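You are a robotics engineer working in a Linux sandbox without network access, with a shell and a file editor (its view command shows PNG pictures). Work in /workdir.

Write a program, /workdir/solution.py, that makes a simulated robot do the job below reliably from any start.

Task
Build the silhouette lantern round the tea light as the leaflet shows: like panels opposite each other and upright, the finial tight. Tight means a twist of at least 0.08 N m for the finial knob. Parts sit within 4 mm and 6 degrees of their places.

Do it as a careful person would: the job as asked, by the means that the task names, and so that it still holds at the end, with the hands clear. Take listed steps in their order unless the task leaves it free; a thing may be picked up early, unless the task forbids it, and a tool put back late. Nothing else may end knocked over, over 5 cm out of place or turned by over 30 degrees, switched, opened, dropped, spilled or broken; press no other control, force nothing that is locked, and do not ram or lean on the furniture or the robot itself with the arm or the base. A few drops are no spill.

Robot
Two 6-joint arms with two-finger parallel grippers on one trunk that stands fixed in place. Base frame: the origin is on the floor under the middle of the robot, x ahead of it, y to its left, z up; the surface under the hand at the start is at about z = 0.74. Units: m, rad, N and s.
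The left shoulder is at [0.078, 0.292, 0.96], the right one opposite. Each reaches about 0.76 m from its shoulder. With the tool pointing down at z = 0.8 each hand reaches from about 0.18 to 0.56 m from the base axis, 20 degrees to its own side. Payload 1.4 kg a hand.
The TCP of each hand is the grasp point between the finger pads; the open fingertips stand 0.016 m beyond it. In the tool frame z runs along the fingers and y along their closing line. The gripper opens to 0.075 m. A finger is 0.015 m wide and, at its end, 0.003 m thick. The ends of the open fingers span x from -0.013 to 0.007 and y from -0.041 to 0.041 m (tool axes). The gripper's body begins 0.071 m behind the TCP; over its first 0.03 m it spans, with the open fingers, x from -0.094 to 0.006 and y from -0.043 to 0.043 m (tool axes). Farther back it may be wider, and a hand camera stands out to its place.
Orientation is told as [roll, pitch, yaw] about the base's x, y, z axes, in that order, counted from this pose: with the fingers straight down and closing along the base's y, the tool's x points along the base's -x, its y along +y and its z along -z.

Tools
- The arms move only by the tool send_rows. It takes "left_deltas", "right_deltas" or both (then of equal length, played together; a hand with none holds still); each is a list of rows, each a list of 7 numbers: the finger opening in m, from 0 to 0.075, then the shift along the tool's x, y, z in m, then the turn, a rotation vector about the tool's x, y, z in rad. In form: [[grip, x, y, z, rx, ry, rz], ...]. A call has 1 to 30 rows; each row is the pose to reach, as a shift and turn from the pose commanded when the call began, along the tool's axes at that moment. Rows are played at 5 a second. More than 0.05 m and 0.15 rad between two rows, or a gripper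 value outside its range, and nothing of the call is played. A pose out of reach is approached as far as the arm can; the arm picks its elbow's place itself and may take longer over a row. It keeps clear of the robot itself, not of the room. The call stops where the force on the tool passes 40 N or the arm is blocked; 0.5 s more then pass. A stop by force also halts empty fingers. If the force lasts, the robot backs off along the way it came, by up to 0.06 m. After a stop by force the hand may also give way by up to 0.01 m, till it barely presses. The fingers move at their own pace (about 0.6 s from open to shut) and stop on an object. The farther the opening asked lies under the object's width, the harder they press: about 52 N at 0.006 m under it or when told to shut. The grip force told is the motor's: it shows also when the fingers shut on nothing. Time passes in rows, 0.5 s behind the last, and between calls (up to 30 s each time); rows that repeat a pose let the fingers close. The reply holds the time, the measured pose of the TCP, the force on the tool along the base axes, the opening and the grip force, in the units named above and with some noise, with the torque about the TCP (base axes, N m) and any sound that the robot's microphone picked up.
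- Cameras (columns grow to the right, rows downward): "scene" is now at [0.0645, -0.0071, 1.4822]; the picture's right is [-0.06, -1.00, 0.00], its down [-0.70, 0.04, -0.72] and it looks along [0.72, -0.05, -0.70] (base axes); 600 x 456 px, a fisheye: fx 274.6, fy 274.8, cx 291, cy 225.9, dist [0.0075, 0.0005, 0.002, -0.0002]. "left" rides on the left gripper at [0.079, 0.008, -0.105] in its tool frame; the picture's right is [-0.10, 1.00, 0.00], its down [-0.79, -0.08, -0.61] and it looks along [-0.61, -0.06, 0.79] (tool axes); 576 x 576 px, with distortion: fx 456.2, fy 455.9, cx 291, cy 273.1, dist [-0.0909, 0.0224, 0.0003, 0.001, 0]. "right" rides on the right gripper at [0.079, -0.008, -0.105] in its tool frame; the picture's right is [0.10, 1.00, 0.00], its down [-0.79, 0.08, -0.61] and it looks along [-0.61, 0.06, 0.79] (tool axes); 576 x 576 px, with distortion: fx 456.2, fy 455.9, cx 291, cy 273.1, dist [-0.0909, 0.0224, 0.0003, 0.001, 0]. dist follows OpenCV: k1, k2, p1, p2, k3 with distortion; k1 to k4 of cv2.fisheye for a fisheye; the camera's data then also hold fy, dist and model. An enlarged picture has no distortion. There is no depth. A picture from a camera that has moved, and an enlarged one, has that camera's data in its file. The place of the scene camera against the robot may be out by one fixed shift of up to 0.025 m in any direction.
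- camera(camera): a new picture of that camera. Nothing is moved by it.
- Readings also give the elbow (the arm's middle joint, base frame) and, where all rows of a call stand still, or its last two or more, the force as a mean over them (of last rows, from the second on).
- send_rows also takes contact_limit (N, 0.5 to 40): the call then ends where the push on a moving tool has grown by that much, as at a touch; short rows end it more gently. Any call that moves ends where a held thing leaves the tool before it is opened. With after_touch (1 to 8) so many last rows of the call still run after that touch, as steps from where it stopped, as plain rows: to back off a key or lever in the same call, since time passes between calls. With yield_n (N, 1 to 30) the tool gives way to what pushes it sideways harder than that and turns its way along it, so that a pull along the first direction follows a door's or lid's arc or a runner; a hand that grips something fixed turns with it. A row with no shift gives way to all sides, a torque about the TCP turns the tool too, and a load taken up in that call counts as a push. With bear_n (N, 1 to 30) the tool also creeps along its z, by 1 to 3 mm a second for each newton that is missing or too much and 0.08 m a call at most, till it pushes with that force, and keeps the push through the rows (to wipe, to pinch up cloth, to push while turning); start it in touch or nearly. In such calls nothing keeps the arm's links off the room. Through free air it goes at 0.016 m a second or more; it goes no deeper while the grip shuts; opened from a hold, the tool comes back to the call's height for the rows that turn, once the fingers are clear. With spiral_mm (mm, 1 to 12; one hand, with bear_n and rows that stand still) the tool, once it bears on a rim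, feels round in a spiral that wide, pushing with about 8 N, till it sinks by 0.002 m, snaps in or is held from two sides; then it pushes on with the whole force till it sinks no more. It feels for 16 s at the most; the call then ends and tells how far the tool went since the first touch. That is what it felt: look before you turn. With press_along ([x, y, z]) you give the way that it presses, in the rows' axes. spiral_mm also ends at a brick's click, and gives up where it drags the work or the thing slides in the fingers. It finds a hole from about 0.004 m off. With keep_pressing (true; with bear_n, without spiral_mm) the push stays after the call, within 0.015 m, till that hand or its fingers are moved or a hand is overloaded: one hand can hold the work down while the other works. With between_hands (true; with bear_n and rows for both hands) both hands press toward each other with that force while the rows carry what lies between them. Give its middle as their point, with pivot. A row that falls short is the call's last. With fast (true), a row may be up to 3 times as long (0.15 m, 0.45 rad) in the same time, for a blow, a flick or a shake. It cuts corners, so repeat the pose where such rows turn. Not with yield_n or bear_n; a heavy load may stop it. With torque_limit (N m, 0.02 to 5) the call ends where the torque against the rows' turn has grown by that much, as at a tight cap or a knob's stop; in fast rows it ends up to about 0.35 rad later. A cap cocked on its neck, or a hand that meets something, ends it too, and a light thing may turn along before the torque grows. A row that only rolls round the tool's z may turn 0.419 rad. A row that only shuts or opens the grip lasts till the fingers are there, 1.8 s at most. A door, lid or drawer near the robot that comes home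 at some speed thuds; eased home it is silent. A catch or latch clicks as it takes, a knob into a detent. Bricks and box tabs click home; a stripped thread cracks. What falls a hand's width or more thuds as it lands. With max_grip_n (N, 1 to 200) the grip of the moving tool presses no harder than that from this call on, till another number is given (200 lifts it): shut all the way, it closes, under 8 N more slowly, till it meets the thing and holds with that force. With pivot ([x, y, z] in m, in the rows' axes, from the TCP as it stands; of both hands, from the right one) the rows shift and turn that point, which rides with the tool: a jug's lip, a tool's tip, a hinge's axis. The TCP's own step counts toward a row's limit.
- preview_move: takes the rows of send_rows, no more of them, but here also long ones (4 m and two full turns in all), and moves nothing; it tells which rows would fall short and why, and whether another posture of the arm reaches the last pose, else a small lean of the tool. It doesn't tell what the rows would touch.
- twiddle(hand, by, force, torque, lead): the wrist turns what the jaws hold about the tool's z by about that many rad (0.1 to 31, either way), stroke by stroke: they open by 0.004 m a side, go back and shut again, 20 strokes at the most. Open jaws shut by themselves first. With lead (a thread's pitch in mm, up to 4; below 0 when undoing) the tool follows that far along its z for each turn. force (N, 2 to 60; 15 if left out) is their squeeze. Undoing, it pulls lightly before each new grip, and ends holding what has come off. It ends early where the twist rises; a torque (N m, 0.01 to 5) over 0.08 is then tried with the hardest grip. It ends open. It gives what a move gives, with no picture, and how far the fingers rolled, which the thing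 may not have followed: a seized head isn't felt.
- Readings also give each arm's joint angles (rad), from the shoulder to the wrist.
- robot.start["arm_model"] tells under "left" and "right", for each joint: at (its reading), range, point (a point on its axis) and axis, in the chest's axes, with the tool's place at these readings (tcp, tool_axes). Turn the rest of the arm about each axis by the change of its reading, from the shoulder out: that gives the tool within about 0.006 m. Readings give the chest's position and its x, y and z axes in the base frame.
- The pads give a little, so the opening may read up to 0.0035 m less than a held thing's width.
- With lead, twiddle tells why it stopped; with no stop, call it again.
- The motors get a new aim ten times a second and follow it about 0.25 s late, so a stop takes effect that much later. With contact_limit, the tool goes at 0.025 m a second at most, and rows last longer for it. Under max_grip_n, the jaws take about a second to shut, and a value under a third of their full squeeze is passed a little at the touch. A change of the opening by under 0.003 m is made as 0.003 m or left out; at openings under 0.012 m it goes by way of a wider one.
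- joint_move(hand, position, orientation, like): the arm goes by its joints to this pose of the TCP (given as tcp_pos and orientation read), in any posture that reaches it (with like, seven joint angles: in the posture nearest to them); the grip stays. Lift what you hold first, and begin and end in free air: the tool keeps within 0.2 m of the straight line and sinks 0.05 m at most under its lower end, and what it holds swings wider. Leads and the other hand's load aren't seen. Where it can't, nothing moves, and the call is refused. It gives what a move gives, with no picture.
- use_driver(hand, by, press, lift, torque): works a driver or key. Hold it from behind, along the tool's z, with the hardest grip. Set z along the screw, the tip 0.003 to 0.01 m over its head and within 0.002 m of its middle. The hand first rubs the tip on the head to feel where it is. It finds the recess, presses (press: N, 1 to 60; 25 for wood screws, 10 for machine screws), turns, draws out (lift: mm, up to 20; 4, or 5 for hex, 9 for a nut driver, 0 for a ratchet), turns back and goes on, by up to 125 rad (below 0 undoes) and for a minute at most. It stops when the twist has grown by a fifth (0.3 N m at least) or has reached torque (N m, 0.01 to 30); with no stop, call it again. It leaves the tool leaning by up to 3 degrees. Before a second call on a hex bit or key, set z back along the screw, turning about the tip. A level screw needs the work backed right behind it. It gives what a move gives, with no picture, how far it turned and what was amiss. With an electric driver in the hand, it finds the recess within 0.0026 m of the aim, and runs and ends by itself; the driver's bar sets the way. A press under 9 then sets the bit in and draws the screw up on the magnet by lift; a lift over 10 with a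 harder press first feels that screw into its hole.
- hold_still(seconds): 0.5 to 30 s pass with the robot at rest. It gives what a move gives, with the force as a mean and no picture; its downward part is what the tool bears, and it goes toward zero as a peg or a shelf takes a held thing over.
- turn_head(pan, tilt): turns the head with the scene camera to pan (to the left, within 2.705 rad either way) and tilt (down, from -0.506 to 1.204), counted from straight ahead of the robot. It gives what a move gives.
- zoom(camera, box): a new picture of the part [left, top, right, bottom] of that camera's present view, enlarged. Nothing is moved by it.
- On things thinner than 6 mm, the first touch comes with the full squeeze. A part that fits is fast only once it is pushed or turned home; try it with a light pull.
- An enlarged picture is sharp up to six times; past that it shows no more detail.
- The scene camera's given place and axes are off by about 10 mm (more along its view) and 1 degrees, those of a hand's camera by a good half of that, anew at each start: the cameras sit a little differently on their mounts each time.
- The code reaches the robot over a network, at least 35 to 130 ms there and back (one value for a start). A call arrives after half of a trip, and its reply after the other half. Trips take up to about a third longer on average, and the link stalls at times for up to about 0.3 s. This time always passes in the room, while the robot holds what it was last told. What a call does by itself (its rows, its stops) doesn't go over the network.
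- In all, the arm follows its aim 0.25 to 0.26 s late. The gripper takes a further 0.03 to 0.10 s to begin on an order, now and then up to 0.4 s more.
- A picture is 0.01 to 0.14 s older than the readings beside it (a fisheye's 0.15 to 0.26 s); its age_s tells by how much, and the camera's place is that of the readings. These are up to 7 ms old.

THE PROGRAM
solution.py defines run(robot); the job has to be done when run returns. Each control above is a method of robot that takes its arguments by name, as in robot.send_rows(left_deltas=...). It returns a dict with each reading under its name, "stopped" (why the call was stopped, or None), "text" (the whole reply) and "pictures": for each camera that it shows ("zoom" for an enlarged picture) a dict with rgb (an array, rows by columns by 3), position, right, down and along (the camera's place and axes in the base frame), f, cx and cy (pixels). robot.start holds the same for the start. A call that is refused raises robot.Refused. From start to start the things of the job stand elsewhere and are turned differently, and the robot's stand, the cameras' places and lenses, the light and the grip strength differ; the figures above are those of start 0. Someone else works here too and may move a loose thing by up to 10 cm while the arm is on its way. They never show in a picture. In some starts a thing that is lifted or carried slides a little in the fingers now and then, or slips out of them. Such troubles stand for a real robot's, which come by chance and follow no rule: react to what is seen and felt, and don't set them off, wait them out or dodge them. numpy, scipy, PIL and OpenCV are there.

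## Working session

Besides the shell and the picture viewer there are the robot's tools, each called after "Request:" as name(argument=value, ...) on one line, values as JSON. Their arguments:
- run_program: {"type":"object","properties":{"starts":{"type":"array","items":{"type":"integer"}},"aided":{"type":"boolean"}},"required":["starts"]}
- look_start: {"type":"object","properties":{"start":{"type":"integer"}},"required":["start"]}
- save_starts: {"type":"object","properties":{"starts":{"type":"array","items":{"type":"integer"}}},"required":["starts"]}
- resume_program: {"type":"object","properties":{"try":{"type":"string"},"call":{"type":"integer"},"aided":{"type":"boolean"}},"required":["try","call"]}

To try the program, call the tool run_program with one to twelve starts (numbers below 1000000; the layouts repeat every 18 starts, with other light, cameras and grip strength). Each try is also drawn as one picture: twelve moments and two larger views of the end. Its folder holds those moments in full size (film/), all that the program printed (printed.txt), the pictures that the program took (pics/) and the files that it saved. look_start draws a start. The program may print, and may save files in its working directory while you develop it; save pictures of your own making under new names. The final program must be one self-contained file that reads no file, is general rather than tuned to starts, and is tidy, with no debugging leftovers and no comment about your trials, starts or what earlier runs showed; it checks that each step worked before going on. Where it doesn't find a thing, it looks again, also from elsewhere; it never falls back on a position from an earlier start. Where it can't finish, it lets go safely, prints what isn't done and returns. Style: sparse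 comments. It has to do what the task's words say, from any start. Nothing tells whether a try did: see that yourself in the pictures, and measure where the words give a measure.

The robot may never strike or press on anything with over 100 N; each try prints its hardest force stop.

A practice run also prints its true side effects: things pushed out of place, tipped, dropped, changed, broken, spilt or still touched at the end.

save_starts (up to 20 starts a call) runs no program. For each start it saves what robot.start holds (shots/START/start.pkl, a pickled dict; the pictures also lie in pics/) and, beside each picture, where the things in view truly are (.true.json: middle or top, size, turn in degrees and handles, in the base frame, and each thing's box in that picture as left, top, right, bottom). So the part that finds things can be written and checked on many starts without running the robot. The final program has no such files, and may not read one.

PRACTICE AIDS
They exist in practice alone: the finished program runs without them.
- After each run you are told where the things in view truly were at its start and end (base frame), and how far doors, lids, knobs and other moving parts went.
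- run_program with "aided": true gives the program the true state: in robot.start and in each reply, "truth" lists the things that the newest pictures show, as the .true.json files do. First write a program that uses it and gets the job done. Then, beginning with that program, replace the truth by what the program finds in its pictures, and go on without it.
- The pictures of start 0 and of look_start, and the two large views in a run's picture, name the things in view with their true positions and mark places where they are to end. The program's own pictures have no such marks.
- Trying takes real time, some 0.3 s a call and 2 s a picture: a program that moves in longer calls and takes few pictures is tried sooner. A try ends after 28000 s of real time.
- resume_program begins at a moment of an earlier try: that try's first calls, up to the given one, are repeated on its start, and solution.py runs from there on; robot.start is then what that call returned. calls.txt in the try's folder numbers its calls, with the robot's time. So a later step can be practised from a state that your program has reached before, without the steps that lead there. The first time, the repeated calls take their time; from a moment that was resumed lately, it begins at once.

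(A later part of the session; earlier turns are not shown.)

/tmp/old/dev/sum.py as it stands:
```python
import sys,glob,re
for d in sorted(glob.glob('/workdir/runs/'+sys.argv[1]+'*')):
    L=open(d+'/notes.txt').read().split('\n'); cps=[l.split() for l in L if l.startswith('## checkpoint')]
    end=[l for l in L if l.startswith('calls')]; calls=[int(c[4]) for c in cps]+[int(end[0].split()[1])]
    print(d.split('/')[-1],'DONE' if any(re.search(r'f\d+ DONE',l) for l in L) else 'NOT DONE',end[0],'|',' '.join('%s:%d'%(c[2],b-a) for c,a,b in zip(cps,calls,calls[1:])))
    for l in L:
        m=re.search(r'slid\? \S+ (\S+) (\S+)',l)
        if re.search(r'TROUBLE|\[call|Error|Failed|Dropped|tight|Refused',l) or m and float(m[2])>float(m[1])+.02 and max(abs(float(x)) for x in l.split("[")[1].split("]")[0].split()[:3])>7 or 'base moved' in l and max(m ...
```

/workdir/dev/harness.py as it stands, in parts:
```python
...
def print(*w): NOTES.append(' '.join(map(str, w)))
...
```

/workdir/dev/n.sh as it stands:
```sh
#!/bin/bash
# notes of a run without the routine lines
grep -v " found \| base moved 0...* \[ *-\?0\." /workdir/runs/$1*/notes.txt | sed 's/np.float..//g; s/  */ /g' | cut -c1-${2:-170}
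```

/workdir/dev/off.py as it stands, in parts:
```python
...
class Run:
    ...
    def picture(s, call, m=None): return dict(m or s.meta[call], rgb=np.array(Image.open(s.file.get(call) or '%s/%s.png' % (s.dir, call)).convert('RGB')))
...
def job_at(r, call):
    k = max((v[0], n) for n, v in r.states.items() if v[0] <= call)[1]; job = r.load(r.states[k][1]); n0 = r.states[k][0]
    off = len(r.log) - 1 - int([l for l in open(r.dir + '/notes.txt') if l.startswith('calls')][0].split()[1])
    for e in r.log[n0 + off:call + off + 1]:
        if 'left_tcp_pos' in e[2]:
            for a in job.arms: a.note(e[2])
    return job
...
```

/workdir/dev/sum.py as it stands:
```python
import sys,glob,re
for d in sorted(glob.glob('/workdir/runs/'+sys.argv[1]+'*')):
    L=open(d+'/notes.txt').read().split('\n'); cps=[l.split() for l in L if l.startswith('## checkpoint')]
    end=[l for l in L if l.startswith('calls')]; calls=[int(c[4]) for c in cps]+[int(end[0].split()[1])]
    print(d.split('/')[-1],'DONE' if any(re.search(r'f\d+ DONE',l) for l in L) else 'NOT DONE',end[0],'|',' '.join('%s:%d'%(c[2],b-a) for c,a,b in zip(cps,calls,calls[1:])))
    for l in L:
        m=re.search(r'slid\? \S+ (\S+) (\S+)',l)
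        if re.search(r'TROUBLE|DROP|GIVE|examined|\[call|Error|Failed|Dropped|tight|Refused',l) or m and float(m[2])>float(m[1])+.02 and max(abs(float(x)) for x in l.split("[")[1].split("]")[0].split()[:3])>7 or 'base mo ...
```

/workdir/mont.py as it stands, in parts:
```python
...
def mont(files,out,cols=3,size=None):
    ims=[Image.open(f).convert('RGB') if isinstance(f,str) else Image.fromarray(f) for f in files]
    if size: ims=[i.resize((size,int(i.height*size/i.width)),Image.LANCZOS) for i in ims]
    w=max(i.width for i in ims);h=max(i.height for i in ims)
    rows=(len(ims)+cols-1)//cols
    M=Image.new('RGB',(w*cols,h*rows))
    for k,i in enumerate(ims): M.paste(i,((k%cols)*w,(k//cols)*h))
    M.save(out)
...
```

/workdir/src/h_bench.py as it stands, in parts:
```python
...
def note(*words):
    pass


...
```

Request:
run_program(starts=[90,91,92,93,94,95,96,97,98,99])

```text
start 90: the program ran to its end; ended at 1104 s after 621 calls; force stops 0; side effects: none; picture: runs/035_start90/film.png
truly, at the start (base frame, m): battery tea light middle [0.37, 0.319, 0.766], turned 70.0 degrees; corner post middle [0.427, 0.298, 0.803], turned -90.0 degrees; corner post middle [0.427, 0.253, 0.803], turned -90.0 degrees; corner post middle [0.427, 0.208, 0.803], turned -90.0 degrees; corner post middle [0.427, 0.163, 0.803], turned -90.0 degrees; fir tree panel middle [0.455, -0.12, 0.792], turned -90.0 degrees; butterfly panel middle [0.455, -0.22, 0.792], turned -90.0 degrees; fir tree panel middle [0.365, -0.22, 0.792], turned -90.0 degrees; butterfly panel middle [0.365, -0.12, 0.792], turned -90.0 degrees; lantern roof middle [0.279, -0.175, 0.776], turned 60.0 degrees; finial knob middle [0.251, 0.195, 0.764], turned 125.0 degrees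; lantern base middle [0.372, 0.03, 0.765], turned -90.0 degrees; green job board middle [0.342, 0.03, 0.756], turned -90.0 degrees; pendant box middle [0.372, -0.66, 0.749], turned -86.0 degrees; wax tin middle [0.462, -0.66, 0.748], turned -90.0 degrees; lantern leaflet middle [0.639, 0.001, 0.873], turned -82.0 degrees
truly, at the end (base frame, m): battery tea light middle [0.372, 0.029, 0.792], turned -156.0 degrees; corner post middle [0.408, -0.006, 0.809], turned 180.0 degrees; corner post middle [0.408, 0.066, 0.809], turned 180.0 degrees; corner post middle [0.336, -0.006, 0.809], turned 89.0 degrees; corner post middle [0.336, 0.066, 0.809], turned -90.0 degrees; fir tree panel middle [0.336, 0.03, 0.818], turned -90.0 degrees; butterfly panel middle [0.371, -0.006, 0.818], turned 179.0 degrees; lantern roof middle [0.372, 0.031, 0.883], turned 90.0 degrees; finial knob middle [0.372, 0.031, 0.92], turned -148.0 degrees; pendant box middle [0.372, -0.66, 0.749], turned -86.0 degrees; wax tin middle [0.462, -0.66, 0.748], turned -90.0 degrees
 619 f393 DONE 1090.8

start 91: the program ran to its end; ended at 1907 s after 863 calls; force stops 0; side effects: none; picture: runs/035_start91/film.png
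truly, at the start (base frame, m): battery tea light middle [0.335, 0.122, 0.766], turned 175.0 degrees; corner post middle [0.477, 0.297, 0.803], turned -90.0 degrees; corner post middle [0.477, 0.252, 0.803], turned -90.0 degrees; corner post middle [0.477, 0.207, 0.803], turned -90.0 degrees; corner post middle [0.477, 0.162, 0.803], turned -90.0 degrees; fir tree panel middle [0.505, -0.12, 0.792], turned -90.0 degrees; butterfly panel middle [0.505, -0.22, 0.792], turned -90.0 degrees; fir tree panel middle [0.415, -0.22, 0.792], turned -90.0 degrees; butterfly panel middle [0.415, -0.12, 0.792], turned -90.0 degrees; lantern roof middle [0.316, -0.115, 0.776], turned 6.0 degrees; finial knob middle [0.283, 0.01, 0.764], turned 174.0 degrees; pendant box middle [0.422, -0.66, 0.749], turned -86.0 degrees; wax tin middle [0.512, -0.66, 0.748], turned -90.0 degrees
truly, at the end (base frame, m): corner post middle [0.431, -0.028, 0.809], turned 3.0 degrees; corner post middle [0.427, 0.044, 0.809], turned -176.0 degrees; corner post middle [0.36, -0.033, 0.809], turned 93.0 degrees; corner post middle [0.355, 0.039, 0.809], turned 3.0 degrees; fir tree panel middle [0.357, 0.004, 0.818], turned -87.0 degrees; butterfly panel middle [0.395, -0.03, 0.818], turned -177.0 degrees; lantern roof middle [0.394, 0.006, 0.883], turned 4.0 degrees; finial knob middle [0.394, 0.006, 0.92], turned 163.0 degrees; pendant box middle [0.422, -0.66, 0.749], turned -86.0 degrees; wax tin middle [0.512, -0.66, 0.748], turned -90.0 degrees
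 861 f445 DONE 1894.0

start 92: the program ran to its end; ended at 1229 s after 689 calls; force stops 0; side effects: none; picture: runs/035_start92/film.png
truly, at the start (base frame, m): battery tea light middle [0.358, 0.041, 0.766], turned -167.0 degrees; corner post middle [0.527, 0.297, 0.803], turned -90.0 degrees; corner post middle [0.527, 0.252, 0.803], turned -90.0 degrees; corner post middle [0.527, 0.207, 0.803], turned -90.0 degrees; corner post middle [0.527, 0.162, 0.803], turned -90.0 degrees; fir tree panel middle [0.555, -0.12, 0.792], turned -90.0 degrees; butterfly panel middle [0.555, -0.22, 0.792], turned -90.0 degrees; fir tree panel middle [0.465, -0.22, 0.792], turned -90.0 degrees; butterfly panel middle [0.465, -0.12, 0.792], turned -90.0 degrees; lantern roof middle [0.376, -0.211, 0.776], turned 66.0 degrees; finial knob middle [0.487, 0.244, 0.764], turned -68.0 degrees; pendant box middle [0.472, -0.66, 0.749], turned -86.0 degrees; wax tin middle [0.562, -0.66, 0.748], turned -90.0 degrees
truly, at the end (base frame, m): corner post middle [0.507, -0.006, 0.809], turned -91.0 degrees; corner post middle [0.435, -0.006, 0.809], turned 179.0 degrees; corner post middle [0.436, 0.066, 0.809], turned 90.0 degrees; fir tree panel middle [0.436, 0.031, 0.818], turned -91.0 degrees; butterfly panel middle [0.471, -0.006, 0.818], turned 179.0 degrees; lantern roof middle [0.471, 0.029, 0.883], turned 89.0 degrees; finial knob middle [0.471, 0.029, 0.92], turned -56.0 degrees; pendant box middle [0.472, -0.66, 0.749], turned -86.0 degrees; wax tin middle [0.562, -0.66, 0.748], turned -90.0 degrees
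 687 f443 DONE 1217.9

start 93: the program ran to its end; ended at 1108 s after 604 calls; force stops 0; side effects: none; picture: runs/035_start93/film.png
truly, at the start (base frame, m): battery tea light middle [0.337, 0.4, 0.766], turned -70.0 degrees; corner post middle [0.427, 0.348, 0.803], turned -90.0 degrees; corner post middle [0.427, 0.303, 0.803], turned -90.0 degrees; corner post middle [0.427, 0.258, 0.803], turned -90.0 degrees; corner post middle [0.427, 0.213, 0.803], turned -90.0 degrees; fir tree panel middle [0.455, -0.07, 0.792], turned -90.0 degrees; butterfly panel middle [0.455, -0.17, 0.792], turned -90.0 degrees; fir tree panel middle [0.365, -0.17, 0.792], turned -90.0 degrees; butterfly panel middle [0.365, -0.07, 0.792], turned -90.0 degrees; lantern roof middle [0.28, -0.055, 0.776], turned -179.0 degrees; finial knob middle [0.263, 0.059, 0.764], turned -65.0 degrees; lantern base middle [0.372, 0.08, 0.765], turned -90.0 degrees; pendant box middle [0.372, -0.61, 0.749], turned -86.0 degrees; green job board middle [0.342, 0.08, 0.756], turned -90.0 degrees; wax tin middle [0.462, -0.61, 0.748], turned -90.0 degrees; lantern leaflet middle [0.638, 0.052, 0.873], turned -99.0 degrees
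truly, at the end (base frame, m): battery tea light middle [0.371, 0.08, 0.792], turned 155.0 degrees; corner post middle [0.408, 0.044, 0.809], turned 179.0 degrees; corner post middle [0.408, 0.116, 0.809], turned 179.0 degrees; corner post middle [0.336, 0.044, 0.809], turned 90.0 degrees; corner post middle [0.336, 0.116, 0.809], turned -91.0 degrees; fir tree panel middle [0.408, 0.08, 0.818], turned -91.0 degrees; fir tree panel middle [0.336, 0.081, 0.818], turned -91.0 degrees; butterfly panel middle [0.371, 0.044, 0.818], turned 179.0 degrees; lantern roof middle [0.371, 0.081, 0.883], turned -90.0 degrees; finial knob middle [0.371, 0.081, 0.92], turned 66.0 degrees; pendant box middle [0.372, -0.61, 0.749], turned -86.0 degrees; wax tin middle [0.462, -0.61, 0.748], turned -90.0 degrees; green job board middle [0.342, 0.08, 0.756], turned -90.0 degrees; lantern base middle [0.372, 0.08, 0.765], turned -90.0 degrees
 602 f354 DONE 1095.2

start 94: the program ran to its end; ended at 1132 s after 654 calls; force stops 0; side effects: none; picture: runs/035_start94/film.png
truly, at the start (base frame, m): battery tea light middle [0.338, 0.155, 0.766], turned -35.0 degrees; corner post middle [0.427, 0.198, 0.803], turned -90.0 degrees; corner post middle [0.427, 0.153, 0.803], turned -90.0 degrees; corner post middle [0.427, 0.108, 0.803], turned -90.0 degrees; corner post middle [0.427, 0.063, 0.803], turned -90.0 degrees; fir tree panel middle [0.455, -0.22, 0.792], turned -90.0 degrees; butterfly panel middle [0.455, -0.32, 0.792], turned -90.0 degrees; fir tree panel middle [0.365, -0.32, 0.792], turned -90.0 degrees; butterfly panel middle [0.365, -0.22, 0.792], turned -90.0 degrees; lantern roof middle [0.267, -0.26, 0.776], turned -90.0 degrees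; finial knob middle [0.284, 0.192, 0.764], turned -103.0 degrees; lantern base middle [0.372, -0.07, 0.765], turned -90.0 degrees; green job board middle [0.342, -0.07, 0.756], turned -90.0 degrees; lantern leaflet middle [0.644, -0.128, 0.873], turned -87.0 degrees
truly, at the end (base frame, m): battery tea light middle [0.371, -0.069, 0.792], turned -95.0 degrees; corner post middle [0.408, -0.105, 0.809], turned -90.0 degrees; corner post middle [0.408, -0.033, 0.809], turned 180.0 degrees; corner post middle [0.336, -0.106, 0.809], turned -1.0 degrees; corner post middle [0.336, -0.033, 0.809], turned 0.0 degrees; fir tree panel middle [0.336, -0.069, 0.818], turned 90.0 degrees; lantern roof middle [0.372, -0.069, 0.883], turned 1.0 degrees; finial knob middle [0.372, -0.069, 0.92], turned -47.0 degrees; pendant box middle [0.372, -0.76, 0.749], turned -86.0 degrees
 652 f374 DONE 1121.0

start 95: the program ran to its end; ended at 1097 s after 611 calls; force stops 0; side effects: none; picture: runs/035_start95/film.png
truly, at the start (base frame, m): battery tea light middle [0.37, 0.314, 0.766], turned 94.0 degrees; corner post middle [0.427, 0.348, 0.803], turned -90.0 degrees; corner post middle [0.427, 0.303, 0.803], turned -90.0 degrees; corner post middle [0.427, 0.258, 0.803], turned -90.0 degrees; corner post middle [0.427, 0.213, 0.803], turned -90.0 degrees; fir tree panel middle [0.455, -0.07, 0.792], turned -90.0 degrees; butterfly panel middle [0.455, -0.17, 0.792], turned -90.0 degrees; fir tree panel middle [0.365, -0.17, 0.792], turned -90.0 degrees; butterfly panel middle [0.365, -0.07, 0.792], turned -90.0 degrees; lantern roof middle [0.276, -0.182, 0.776], turned -73.0 degrees; finial knob middle [0.248, 0.173, 0.764], turned -66.0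 degrees; lantern base middle [0.372, 0.08, 0.765], turned -90.0 degrees; green job board middle [0.342, 0.08, 0.756], turned -90.0 degrees; pendant box middle [0.372, -0.61, 0.749], turned -86.0 degrees; wax tin middle [0.462, -0.61, 0.748], turned -90.0 degrees; lantern leaflet middle [0.637, 0.132, 0.873], turned -98.0 degrees
truly, at the end (base frame, m): battery tea light middle [0.373, 0.08, 0.792], turned -176.0 degrees; corner post middle [0.408, 0.044, 0.809], turned 90.0 degrees; corner post middle [0.408, 0.116, 0.809], turned 179.0 degrees; corner post middle [0.336, 0.044, 0.809], turned 180.0 degrees; corner post middle [0.336, 0.116, 0.809], turned -91.0 degrees; fir tree panel middle [0.408, 0.079, 0.818], turned -90.0 degrees; fir tree panel middle [0.336, 0.081, 0.818], turned -91.0 degrees; butterfly panel middle [0.371, 0.044, 0.818], turned 179.0 degrees; lantern roof middle [0.371, 0.08, 0.883], turned 180.0 degrees; finial knob middle [0.371, 0.08, 0.92], turned -11.0 degrees; pendant box middle [0.372, -0.61, 0.749], turned -86.0 degrees; wax tin middle [0.462, -0.61, 0.748], turned -90.0 degrees; green job board middle [0.342, 0.08, 0.756], turned -90.0 degrees; lantern base middle [0.372, 0.08, 0.765], turned -90.0 degrees
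 609 f351 DONE 1084.8

start 96: the program did not end by itself; ended at 821 s after 500 calls; force stops 0; side effects: lantern panel1 is still touched; picture: runs/035_start96/film.png
truly, at the start (base frame, m): battery tea light middle [0.369, 0.085, 0.766], turned -98.0 degrees; corner post middle [0.527, 0.298, 0.803], turned -90.0 degrees; corner post middle [0.527, 0.253, 0.803], turned -90.0 degrees; corner post middle [0.527, 0.208, 0.803], turned -90.0 degrees; corner post middle [0.527, 0.163, 0.803], turned -90.0 degrees; fir tree panel middle [0.555, -0.12, 0.792], turned -90.0 degrees; butterfly panel middle [0.555, -0.22, 0.792], turned -90.0 degrees; fir tree panel middle [0.465, -0.22, 0.792], turned -90.0 degrees; butterfly panel middle [0.465, -0.12, 0.792], turned -90.0 degrees; lantern roof middle [0.38, -0.116, 0.776], turned -52.0 degrees; finial knob middle [0.384, 0.289, 0.764], turned 16.0 degrees; pendant box middle [0.472, -0.66, 0.749], turned -86.0 degrees
truly, at the end (base frame, m): corner post middle [0.508, -0.006, 0.809], turned -90.0 degrees; corner post middle [0.508, 0.066, 0.809], turned 0.0 degrees; corner post middle [0.436, -0.006, 0.809], turned -180.0 degrees; corner post middle [0.436, 0.066, 0.809], turned 90.0 degrees; fir tree panel middle [0.508, 0.03, 0.818], turned -90.0 degrees; butterfly panel middle [0.158, -0.556, 0.958], turned 120.0 degrees; fir tree panel middle [0.436, 0.03, 0.818], turned -89.0 degrees; butterfly panel middle [0.463, -0.12, 0.792], turned -90.0 degrees; lantern roof middle [0.38, -0.116, 0.776], turned -52.0 degrees; finial knob middle [0.384, 0.289, 0.764], turned 16.0 degrees; pendant box middle [0.472, -0.66, 0.749], turned -86.0 degrees

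start 97: the program ran to its end; ended at 1253 s after 662 calls; force stops 0; side effects: none; picture: runs/035_start97/film.png
truly, at the start (base frame, m): battery tea light middle [0.552, 0.125, 0.763], turned 52.0 degrees; corner post middle [0.477, 0.147, 0.803], turned -90.0 degrees; corner post middle [0.477, 0.102, 0.803], turned -90.0 degrees; corner post middle [0.477, 0.057, 0.803], turned -90.0 degrees; corner post middle [0.477, 0.012, 0.803], turned -90.0 degrees; fir tree panel middle [0.505, -0.27, 0.792], turned -90.0 degrees; butterfly panel middle [0.505, -0.37, 0.792], turned -90.0 degrees; fir tree panel middle [0.415, -0.37, 0.792], turned -90.0 degrees; butterfly panel middle [0.415, -0.27, 0.792], turned -90.0 degrees; lantern roof middle [0.329, -0.265, 0.776], turned -5.0 degrees; finial knob middle [0.519, 0.198, 0.764], turned 64.0 degrees; lantern base middle [0.422, -0.12, 0.765], turned -90.0 degrees; green job board middle [0.392, -0.12, 0.756], turned -90.0 degrees; lantern leaflet middle [0.669, -0.212, 0.873], turned -91.0 degrees
truly, at the end (base frame, m): battery tea light middle [0.421, -0.12, 0.792], turned -26.0 degrees; corner post middle [0.458, -0.156, 0.809], turned -91.0 degrees; corner post middle [0.386, -0.156, 0.809], turned -90.0 degrees; corner post middle [0.386, -0.084, 0.809], turned -91.0 degrees; fir tree panel middle [0.386, -0.119, 0.818], turned 89.0 degrees; butterfly panel middle [0.421, -0.156, 0.818], turned 179.0 degrees; lantern roof middle [0.422, -0.121, 0.883], turned 90.0 degrees; finial knob middle [0.422, -0.121, 0.92], turned 89.0 degrees; lantern base middle [0.422, -0.12, 0.765], turned -90.0 degrees; green job board middle [0.392, -0.12, 0.756], turned -90.0 degrees
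 660 f391 DONE 1242.0

start 98: the program ran to its end; ended at 1070 s after 629 calls; force stops 0; side effects: none; picture: runs/035_start98/film.png
truly, at the start (base frame, m): battery tea light middle [0.336, 0.246, 0.766], turned 131.0 degrees; corner post middle [0.427, 0.247, 0.803], turned -90.0 degrees; corner post middle [0.427, 0.202, 0.803], turned -90.0 degrees; corner post middle [0.427, 0.157, 0.803], turned -90.0 degrees; corner post middle [0.427, 0.112, 0.803], turned -90.0 degrees; fir tree panel middle [0.455, -0.17, 0.792], turned -90.0 degrees; butterfly panel middle [0.455, -0.27, 0.792], turned -90.0 degrees; fir tree panel middle [0.365, -0.27, 0.792], turned -90.0 degrees; butterfly panel middle [0.365, -0.17, 0.792], turned -90.0 degrees; lantern roof middle [0.267, -0.21, 0.776], turned -90.0 degrees; finial knob middle [0.241, -0.024, 0.764], turned -84.0 degrees; lantern base middle [0.372, -0.02, 0.765], turned -90.0 degrees; green job board middle [0.342, -0.02, 0.756], turned -90.0 degrees; lantern leaflet middle [0.635, -0.052, 0.873], turned -96.0 degrees
truly, at the end (base frame, m): battery tea light middle [0.371, -0.02, 0.792], turned -80.0 degrees; corner post middle [0.408, -0.056, 0.809], turned -90.0 degrees; corner post middle [0.408, 0.016, 0.809], turned 179.0 degrees; corner post middle [0.336, -0.056, 0.809], turned -91.0 degrees; corner post middle [0.336, 0.016, 0.809], turned 179.0 degrees; fir tree panel middle [0.336, -0.019, 0.818], turned -91.0 degrees; butterfly panel middle [0.371, -0.056, 0.818], turned 180.0 degrees; lantern roof middle [0.372, -0.02, 0.883], turned 180.0 degrees; finial knob middle [0.372, -0.02, 0.92], turned -14.0 degrees; pendant box middle [0.372, -0.71, 0.749], turned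 -86.0 degrees; wax tin middle [0.462, -0.71, 0.748], turned -90.0 degrees
 627 f359 DONE 1058.0

start 99: the program ran to its end; ended at 1417 s after 785 calls; force stops 0; side effects: none; picture: runs/035_start99/film.png
truly, at the start (base frame, m): battery tea light middle [0.277, 0.203, 0.766], turned -79.0 degrees; corner post middle [0.427, 0.297, 0.803], turned -90.0 degrees; corner post middle [0.427, 0.252, 0.803], turned -90.0 degrees; corner post middle [0.427, 0.207, 0.803], turned -90.0 degrees; corner post middle [0.427, 0.162, 0.803], turned -90.0 degrees; fir tree panel middle [0.455, -0.12, 0.792], turned -90.0 degrees; butterfly panel middle [0.455, -0.22, 0.792], turned -90.0 degrees; fir tree panel middle [0.365, -0.22, 0.792], turned -90.0 degrees; butterfly panel middle [0.365, -0.12, 0.792], turned -90.0 degrees; lantern roof middle [0.269, -0.174, 0.776], turned 165.0 degrees; finial knob middle [0.311, 0.129, 0.764], turned -39.0 degrees; pendant box middle [0.372, -0.66, 0.749], turned -86.0 degrees; wax tin middle [0.462, -0.66, 0.748], turned -90.0 degrees
truly, at the end (base frame, m): corner post middle [0.408, -0.006, 0.809], turned 179.0 degrees; corner post middle [0.408, 0.066, 0.809], turned 179.0 degrees; corner post middle [0.336, -0.006, 0.809], turned 89.0 degrees; corner post middle [0.336, 0.066, 0.809], turned 180.0 degrees; fir tree panel middle [0.336, 0.03, 0.818], turned -91.0 degrees; butterfly panel middle [0.371, -0.006, 0.818], turned 179.0 degrees; lantern roof middle [0.371, 0.03, 0.883], turned -90.0 degrees; finial knob middle [0.371, 0.03, 0.92], turned 1.0 degrees; pendant box middle [0.372, -0.66, 0.749], turned -86.0 degrees; wax tin middle [0.462, -0.66, 0.748], turned -90.0 degrees
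 783 f492 DONE 1404.1
```

```bash
cd /workdir; ls runs/035_start96; tail -5 runs/035_start96/printed.txt | cut -c1-300; tail -14 runs/035_start96/calls.txt | cut -c1-150; python3 dev/sum.py '035_start9[0-57-9]' | cut -c1-200
```

```text
calls.txt
film
film.png
pano12.png
pano397.png
pano500.png
pics
printed.txt
solution.py
487 808.5 s send_rows
488 809.3 s joint_move
489 816.0 s send_rows
490 818.6 s send_rows
491 819.5 s joint_move
492 819.6 s camera
493 819.7 s zoom
494 819.8 s zoom
495 820.0 s zoom
496 820.1 s zoom
497 820.2 s zoom
498 820.4 s zoom
499 820.5 s zoom
500 820.7 s zoom
035_start90 DONE calls 621 cpu 207 fits 393 | 0:29 1:46 2:32 3:34 4:34 5:53 6:43 7:39 8:34 9:34 10:181
     608 f375 tight [0.   0.   0.22 0.26] 0.075
035_start91 DONE calls 863 cpu 556 fits 445 | 0:23 1:45 2:33 3:36 4:28 4+:20 4++:50 4+++:68 4++++:19 4+++++:70 5:69 6:41 7:39 8:41 9:35 10:183
     213 f105 TROUBLE the base isn't where it was
     228 f105 base moved 0.72 [-30.9 -23.8  -0.1  -0.    0.   84.9]
       [call 230 send_rows] stopped in row 4 (left hand): the held thing left the tool; the commanded pose is now the measured one | stopped in row 4 (left hand): the held thing left the tool; the com
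     230 f105 TROUBLE the post has slipped out of the fingers
     268 f109 examined post [np.float64(0.68), np.float64(0.69)] [-69.6   0.  -18.2] -0.0053
     274 f113 examined post [np.float64(0.59), np.float64(0.65)] [-65.3 111.3 -32.2] 0.0107
     284 f114 TROUBLE the fingers don't get hold of the post
     318 f118 examined post [np.float64(0.62), np.float64(0.63)] [-69.    0.6 -19.7] -0.0078
     324 f122 examined post [np.float64(0.7), np.float64(0.81)] [-66.7 108.9 -25.1] 0.0042
     340 f127 TROUBLE the post isn't seen in the other hand
       [call 369 send_rows] stopped in row 16 (left hand): the held thing left the tool; the commanded pose is now the measured one | heard: thud / stopped in row 16 (left hand): the held thing left t
     369 f128 TROUBLE the post has slipped out of the fingers
     402 f134 examined post [np.float64(0.73), np.float64(0.98)] [-73.6 402.9 -29.5] -0.0158
     461 f160 examined panel [np.float64(0.92), np.float64(0.86)] [ 101.2 -141.9  -25.7] 0.99
     467 f166 examined panel [np.float64(0.71), np.float64(0.74)] [  14.9 -253.7  -27.2] 1.0
     473 f172 examined panel [np.float64(0.84), np.float64(0.86)] [  18.2 -253.3  -28.4] 0.99
     479 f177 examined panel [np.float64(0.92), np.float64(0.33)] [   9.6 -150.5  -25.8] 0.99
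     485 f183 examined panel [np.float64(0.84), np.float64(0.32)] [ 110.6 -242.7  -25.7] 0.99
     651 f305 examined roof [np.float64(0.87), np.float64(0.81)] [ -93.4 -155.5  -25. ] 1.0
     686 f325 examined finial [np.float64(0.96), np.float64(0.89)] [-137.3  -32.1  -26.2] 1.0
     850 f427 tight [0.   0.   0.19 0.29] 0.07
035_start92 DONE calls 689 cpu 236 fits 443 | 0:23 1:38 2:35 3:36 4:35 5:52 6:50 7:61 8:51 9:40 10:206
     676 f425 tight [0.   0.   0.09 0.06 0.15 0.36 0.25] 0.07
035_start93 DONE calls 604 cpu 212 fits 354 | 0:27 1:35 2:32 3:39 4:36 5:52 6:42 7:35 8:37 9:34 10:173
     103 f50 slid? strayed 0.51 0.64 [-7.9 -1.  -1.3] [ -0.3   0.1  -0.1   1.8 -14.6  -0. ]
     591 f336 tight [0.   0.   0.23 0.35] 0.07
035_start94 DONE calls 654 cpu 217 fits 374 | 0:23 1:45 2:53 3:35 4:32 5:54 6:41 7:40 8:47 9:32 10:190
     641 f362 tight [0.   0.   0.19 0.32 0.28] 0.1
035_start95 DONE calls 611 cpu 211 fits 351 | 0:27 1:35 2:32 3:31 4:28 5:44 6:46 7:47 8:33 9:37 10:188
     598 f333 tight [0.   0.   0.21 0.28] 0.08
035_start97 DONE calls 662 cpu 264 fits 391 | 0:62 1:40 2:40 3:35 4:39 5:39 6:50 7:40 8:38 9:23 10:194
      84 f30 examined tea light [np.float64(0.19), np.float64(0.32)] [-154.2   31.2  -15.9] 0.15
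      91 f36 examined tea light [np.float64(0.21), np.float64(0.28)] [-160.8  -25.3  -11.6] -0.22
      99 f62 examined tea light [np.float64(0.83), np.float64(0.76)] [124.1 248.1 -29.2] 0.91
     649 f379 tight [0.   0.   0.19 0.27 0.21] 0.08
035_start98 DONE calls 629 cpu 211 fits 359 | 0:29 1:51 2:35 3:31 4:32 5:43 6:48 7:37 8:37 9:31 10:192
     616 f347 tight [0.   0.   0.19 0.45 0.34] 0.1
035_start99 DONE calls 785 cpu 266 fits 492 | 0:24 1:38 2:34 3:33 4:36 5:40 6:199 7:47 8:42 9:40 10:190
     772 f478 tight [0.   0.   0.22 0.17 0.3  0.26] 0.08
```

```bash
cd /workdir && wc runs/035_start96/printed.txt runs/035_start96/calls.txt; sed -n 375,500p runs/035_start96/calls.txt | awk '{printf "%s:%s:%s ", $1,$2,substr($4,1,4)}'; echo; ls runs/035_start96/pics | wc -l; ls -la --time-style=full-iso runs/035_start96 runs/035_start95/film.png runs/035_start97/film.png | cut -c30-; dev/n.sh 035_start91 170 | grep -n "" | sed -n '/checkpoint 4 /,/checkpoint 4++ /p' | cut -c1-190
```

```text
   0    0    0 runs/035_start96/printed.txt
 500 2000 9739 runs/035_start96/calls.txt
 500 2000 9739 total
375:649.7:send 376:649.8:zoom 377:649.9:zoom 378:657.3:send 379:658.5:send 380:658.6:zoom 381:658.7:zoom 382:661.1:send 383:662.9:send 384:667.9:send 385:668.7:join 386:675.8:send 387:678.2:send 388:679.0:join 389:679.1:came 390:679.2:zoom 391:679.3:zoom 392:679.4:zoom 393:679.6:zoom 394:679.7:zoom 395:679.8:zoom 396:679.9:zoom 397:680.1:zoom 398:697.1:send 399:699.8:send 400:706.8:send 401:706.9:zoom 402:707.1:zoom 403:707.2:zoom 404:709.5:send 405:709.6:zoom 406:709.7:zoom 407:711.7:send 408:713.3:send 409:713.4:zoom 410:713.5:zoom 411:715.9:send 412:716.0:zoom 413:716.1:zoom 414:717.8:send 415:721.7:zoom 416:721.9:zoom 417:724.3:send 418:724.4:zoom 419:724.5:zoom 420:726.9:send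 421:728.6:send 422:728.7:zoom 423:728.9:zoom 424:731.5:send 425:731.6:zoom 426:731.8:zoom 427:733.5:send 428:737.5:zoom 429:737.6:zoom 430:740.0:send 431:740.1:zoom 432:740.3:zoom 433:742.7:send 434:744.3:send 435:744.4:zoom 436:744.5:zoom 437:747.0:send 438:747.1:zoom 439:747.3:zoom 440:749.0:send 441:753.0:zoom 442:753.1:zoom 443:755.4:send 444:756.6:send 445:757.8:send 446:757.9:zoom 447:758.1:zoom 448:760.6:send 449:762.3:send 450:762.4:zoom 451:762.5:zoom 452:765.0:send 453:765.1:zoom 454:765.3:zoom 455:766.8:send 456:770.2:zoom 457:770.4:zoom 458:772.8:send 459:774.0:send 460:775.2:send 461:775.3:zoom 462:775.4:zoom 463:777.8:send 464:779.5:send 465:779.6:zoom 466:779.7:zoom 467:782.2:send 468:782.3:zoom 469:782.4:zoom 470:784.1:send 471:787.6:zoom 472:787.8:zoom 473:790.1:send 474:791.5:send 475:792.9:send 476:794.1:send 477:794.2:zoom 478:794.4:zoom 479:796.8:send 480:798.4:send 481:798.5:zoom 482:798.6:zoom 483:801.1:send 484:801.2:zoom 485:801.4:zoom 486:803.3:send 487:808.5:send 488:809.3:join 489:816.0:send 490:818.6:send 491:819.5:join 492:819.6:came 493:819.7:zoom 494:819.8:zoom 495:820.0:zoom 496:820.1:zoom 497:820.2:zoom 498:820.4:zoom 499:820.5:zoom 500:820.7:zoom 
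450
655 1970-01-01 00:00:00.000000000 +0000 runs/035_start95/film.png
706 1970-01-01 00:00:00.000000000 +0000 runs/035_start97/film.png



 4096 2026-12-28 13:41:21.031479866 +0000 .
 4096 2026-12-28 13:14:17.559411390 +0000 ..
 9739 1970-01-01 00:00:00.000000000 +0000 calls.txt
 4096 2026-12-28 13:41:20.923479861 +0000 film
44209 1970-01-01 00:00:00.000000000 +0000 film.png
01293 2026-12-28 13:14:12.847411191 +0000 pano12.png
80477 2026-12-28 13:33:55.575461077 +0000 pano397.png
80584 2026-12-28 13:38:53.375473638 +0000 pano500.png
20480 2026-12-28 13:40:55.795478801 +0000 pics
    0 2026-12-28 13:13:59.675410636 +0000 printed.txt
27185 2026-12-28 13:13:59.368902190 +0000 solution.py
39:## checkpoint 4 call 200 t 384.3
40: 203 f100 spot post 0.84 [-0.6 -0.6 -0.1 -0.4 5.3 0.2]
41: 207 f100 take left 0.0 [ 0.5 0.1 0.7 -0.9 4.2 4.9] 0.0116
42: 211 f101 watch 85 0.27 0.14
43: 213 f105 TROUBLE the base isn't where it was
44: 228 f105 base moved 0.72 [-30.9 -23.8 -0.1 -0. 0. 84.9]
45:## checkpoint 4+ call 228 t 426.9
46: [call 230 send_rows] stopped in row 4 (left hand): the held thing left the tool; the commanded pose is now the measured one | stopped in row 4 (left hand): the held thin
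47: 230 f105 TROUBLE the post has slipped out of the fingers
48:## checkpoint 4++ call 248 t 476.4
```

View /workdir/runs/035_start96/film.png

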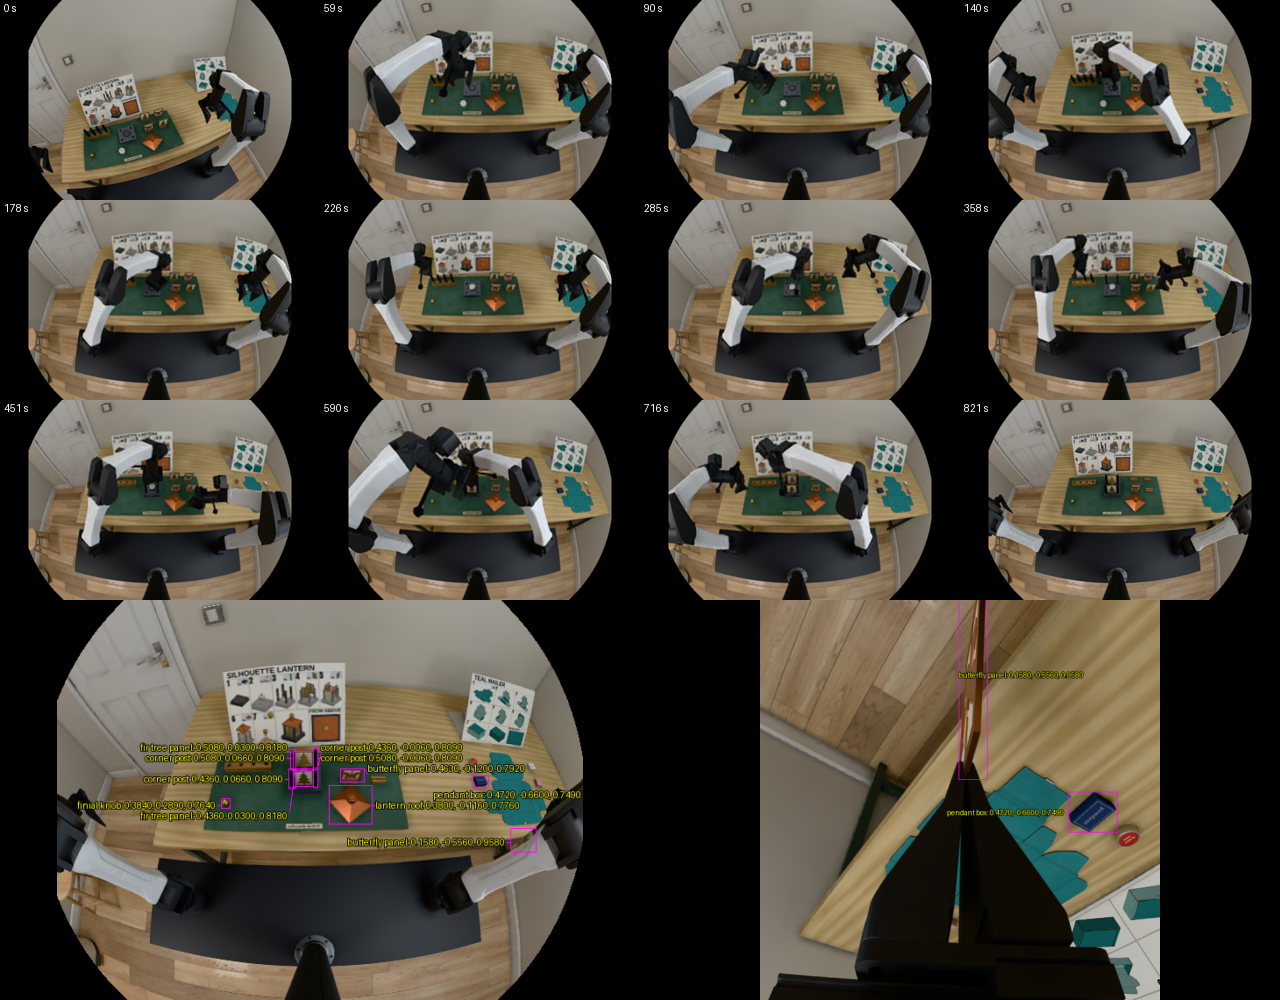

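```bash
cd /workdir && free -m; cat /sys/fs/cgroup/memory.max /sys/fs/cgroup/memory.events /sys/fs/cgroup/memory.peak 2>/dev/null; dmesg 2>/dev/null | tail -3; nproc; ls runs/035_start91/pano*; python3 - <<'E'
from PIL import Image
a=Image.open('runs/035_start91/pano12.png'); b=Image.open('runs/035_start91/pano228.png'); print(a.size)
w,h=a.size; o=Image.new('RGB',(w,h*2)); o.paste(a,(0,0)); o.paste(b,(0,h)); o.resize((w*1100//w,h*2*1100//w)).save('/tmp/a.png')
E
```

```text
               total        used        free      shared  buff/cache   available
Mem:            3984         345        3688          13         148        3639
Swap:              0           0           0
2
runs/035_start91/pano12.png
runs/035_start91/pano228.png
runs/035_start91/pano248.png
runs/035_start91/pano259.png
runs/035_start91/pano298.png
runs/035_start91/pano309.png
runs/035_start91/pano366.png
runs/035_start91/pano385.png
runs/035_start91/pano396.png
(1997, 790)
```

View /tmp/a.png

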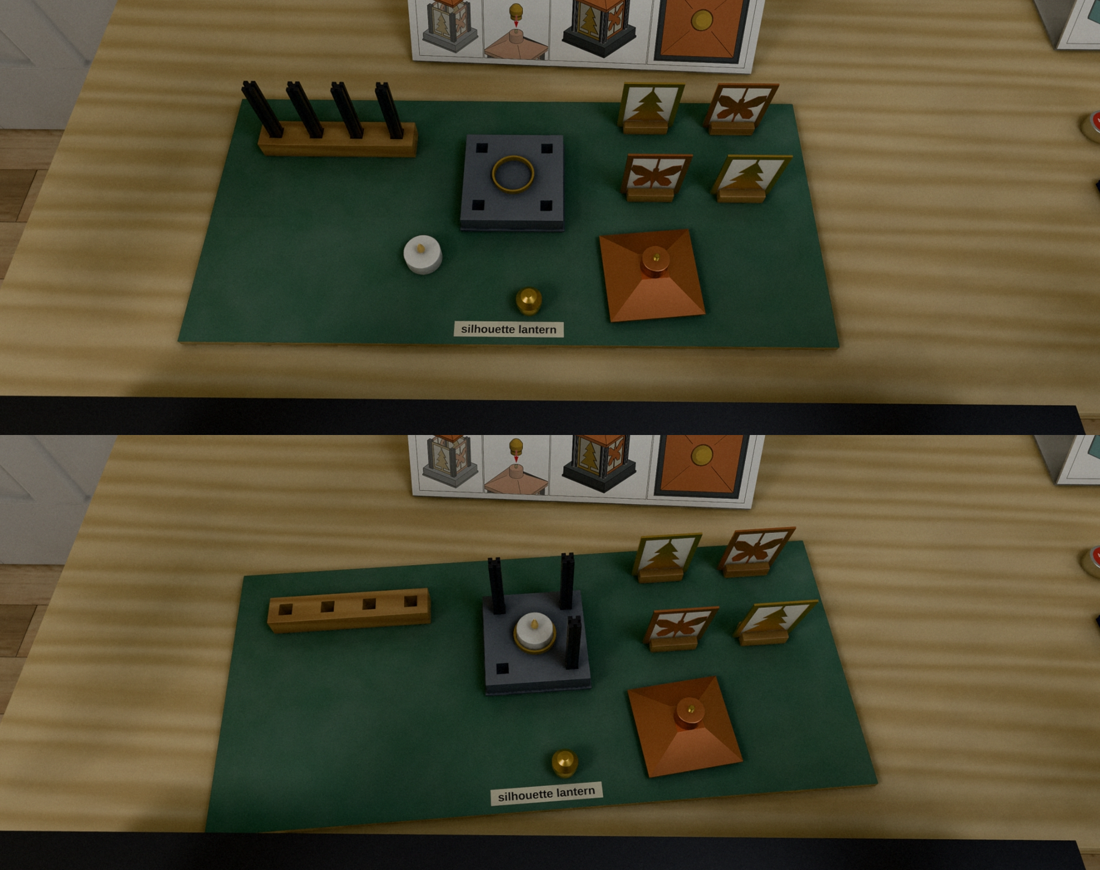

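```bash
cd /workdir && cat > dev/tr.py <<'E'
from dev.off import *
np.set_printoptions(precision=3,suppress=True,linewidth=200)
pat,name,a0,a1=sys.argv[1],sys.argv[2],int(sys.argv[3]),int(sys.argv[4])
r=Run(pat); job=job_at(r,a0); a=job.arms[name=='right']
n=int([l for l in open(r.dir + '/notes.txt') if l.startswith('calls')][0].split()[1]); off=len(r.log)-1-n
for c in range(a0,a1+1):
    e=r.log[c+off]
    if name+'_tcp_pos' in e[2] and e[0]!='zoom':
        a.note(e[2]); T=a.hand.T
        print(c,e[0][:4],len(e[1].get(name+'_deltas',[])),T[:3,3],'z',T[:3,2],'F',np.array(e[2][name+'_wrist_force']),'M',np.array(e[2][name+'_moment']),e[2][name+'_gripper_width'],e[2][name+'_grasp_force'],e[2]['stopped'])
    else: print(c,e[0],e[1].get('camera'))
E
PYTHONPATH=/workdir python3 dev/tr.py 035_start91 left 201 216; PYTHONPATH=/workdir python3 dev/tr.py 035_start91 left 165 176;  cat > /tmp/q.py <<'E'
from dev.off import *
r=Run('035_start91')
mont([r.picture(c)['rgb'] for c in (203,211,212,213)],'/tmp/a.png',4,420)
E
PYTHONPATH=/workdir python3 /tmp/q.py
```

```text
201 send 1 [0.391 0.002 0.891] z [ 0.005  0.002 -1.   ] F [ 0.5  0.4 -0.5] M [0.02 0.   0.02] 0.0297 0.0 None
202 send 12 [0.481 0.174 0.885] z [ 0.013 -0.006 -1.   ] F [-0.5 -1.4  1.7] M [ 0.07 -0.01  0.03] 0.0297 0.0 None
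203 zoom left
204 send 10 [0.482 0.177 0.828] z [ 0.015  0.01  -1.   ] F [ 0.9 -0.6  2.2] M [-0.04  0.05 -0.06] 0.0297 0.0 None
205 send 3 [0.48  0.176 0.826] z [ 0.004  0.003 -1.   ] F [0.4 0.3 2.2] M [ 0.03 -0.07 -0.04] 0.0297 0.1 None
206 send 1 [0.48  0.176 0.826] z [ 0.002  0.003 -1.   ] F [ 1.  -0.1  4.6] M [-0.03 -0.06 -0.03] 0.0116 49.9 None
207 send 3 [0.479 0.176 0.826] z [ 0.002  0.003 -1.   ] F [ 2.3 -0.4  3.3] M [-0.06 -0.07 -0.03] 0.0116 49.9 None
208 send 9 [0.48  0.176 0.868] z [ 0.008  0.003 -1.   ] F [-0.4 -0.2 -3.9] M [-0.02 -0.08  0.04] 0.0113 50.3 None
209 send 19 [0.399 0.09  0.87 ] z [-0.158 -0.155 -0.975] F [ 0.6 -0.5  2.5] M [ 0.08  0.   -0.01] 0.0113 50.1 None
210 send 0 [0.399 0.089 0.869] z [-0.16  -0.156 -0.975] F [-0.3 -0.4  0.9] M [ 0.07 -0.01 -0.06] 0.0113 50.3 None
211 zoom right
212 zoom left
213 zoom right
214 send 30 [0.176 0.587 1.   ] z [-0.003  0.017 -1.   ] F [3.6 4.6 1.1] M [ 0.05 -0.08  0.04] 0.0113 50.2 None
215 send 2 [0.166 0.589 1.002] z [-0.01   0.019 -1.   ] F [3.5 5.3 0.6] M [ 0.02 -0.06  0.08] 0.0113 49.6 None
216 join 0 [0.166 0.589 1.001] z [-0.008  0.018 -1.   ] F [0.3 1.  0.5] M [-0.02  0.04  0.01] 0.0113 50.0 None
165 send 1 [0.459 0.075 0.895] z [ 0.166 -0.007 -0.986] F [ 6.9 -4.   0.6] M [-0.02  0.01  0.02] 0.0297 0.1 None
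166 send 19 [0.481 0.219 0.885] z [ 0.008  0.004 -1.   ] F [0.4 0.9 2.5] M [ 0.11  0.07 -0.08] 0.0297 0.0 None
167 zoom left
168 send 3 [0.477 0.219 0.882] z [-0.003  0.002 -1.   ] F [ 7.  -0.9  0.5] M [ 0.07  0.07 -0.03] 0.0297 0.1 None
169 send 10 [0.476 0.218 0.826] z [ 0.003 -0.001 -1.   ] F [-0.4  0.8  1.7] M [0.06 0.03 0.02] 0.0297 0.1 None
170 send 1 [0.475 0.218 0.825] z [-0.    -0.001 -1.   ] F [-0.8  1.   4.1] M [0.1  0.03 0.  ] 0.0116 49.9 None
171 send 3 [0.475 0.218 0.825] z [-0.    -0.001 -1.   ] F [-1.2  0.2  3.9] M [ 0.12  0.03 -0.01] 0.0116 50.0 None
172 send 8 [0.473 0.219 0.868] z [-0.005  0.002 -1.   ] F [ 0.4 -1.3 -3.8] M [-0.06 -0.05  0.03] 0.0116 50.2 None
173 send 30 [0.37  0.023 0.913] z [ 0.223 -0.199 -0.954] F [-3.4  3.5 -2.4] M [0.1  0.04 0.07] 0.0116 50.3 None
174 send 6 [0.379 0.015 0.87 ] z [ 0.161 -0.165 -0.973] F [-4.1  3.3 -0.9] M [0.04 0.   0.03] 0.0116 49.9 None
175 send 0 [0.38  0.015 0.87 ] z [ 0.162 -0.169 -0.972] F [-3.9  3.2 -0.8] M [0.1  0.01 0.08] 0.0116 49.9 None
176 zoom right
```

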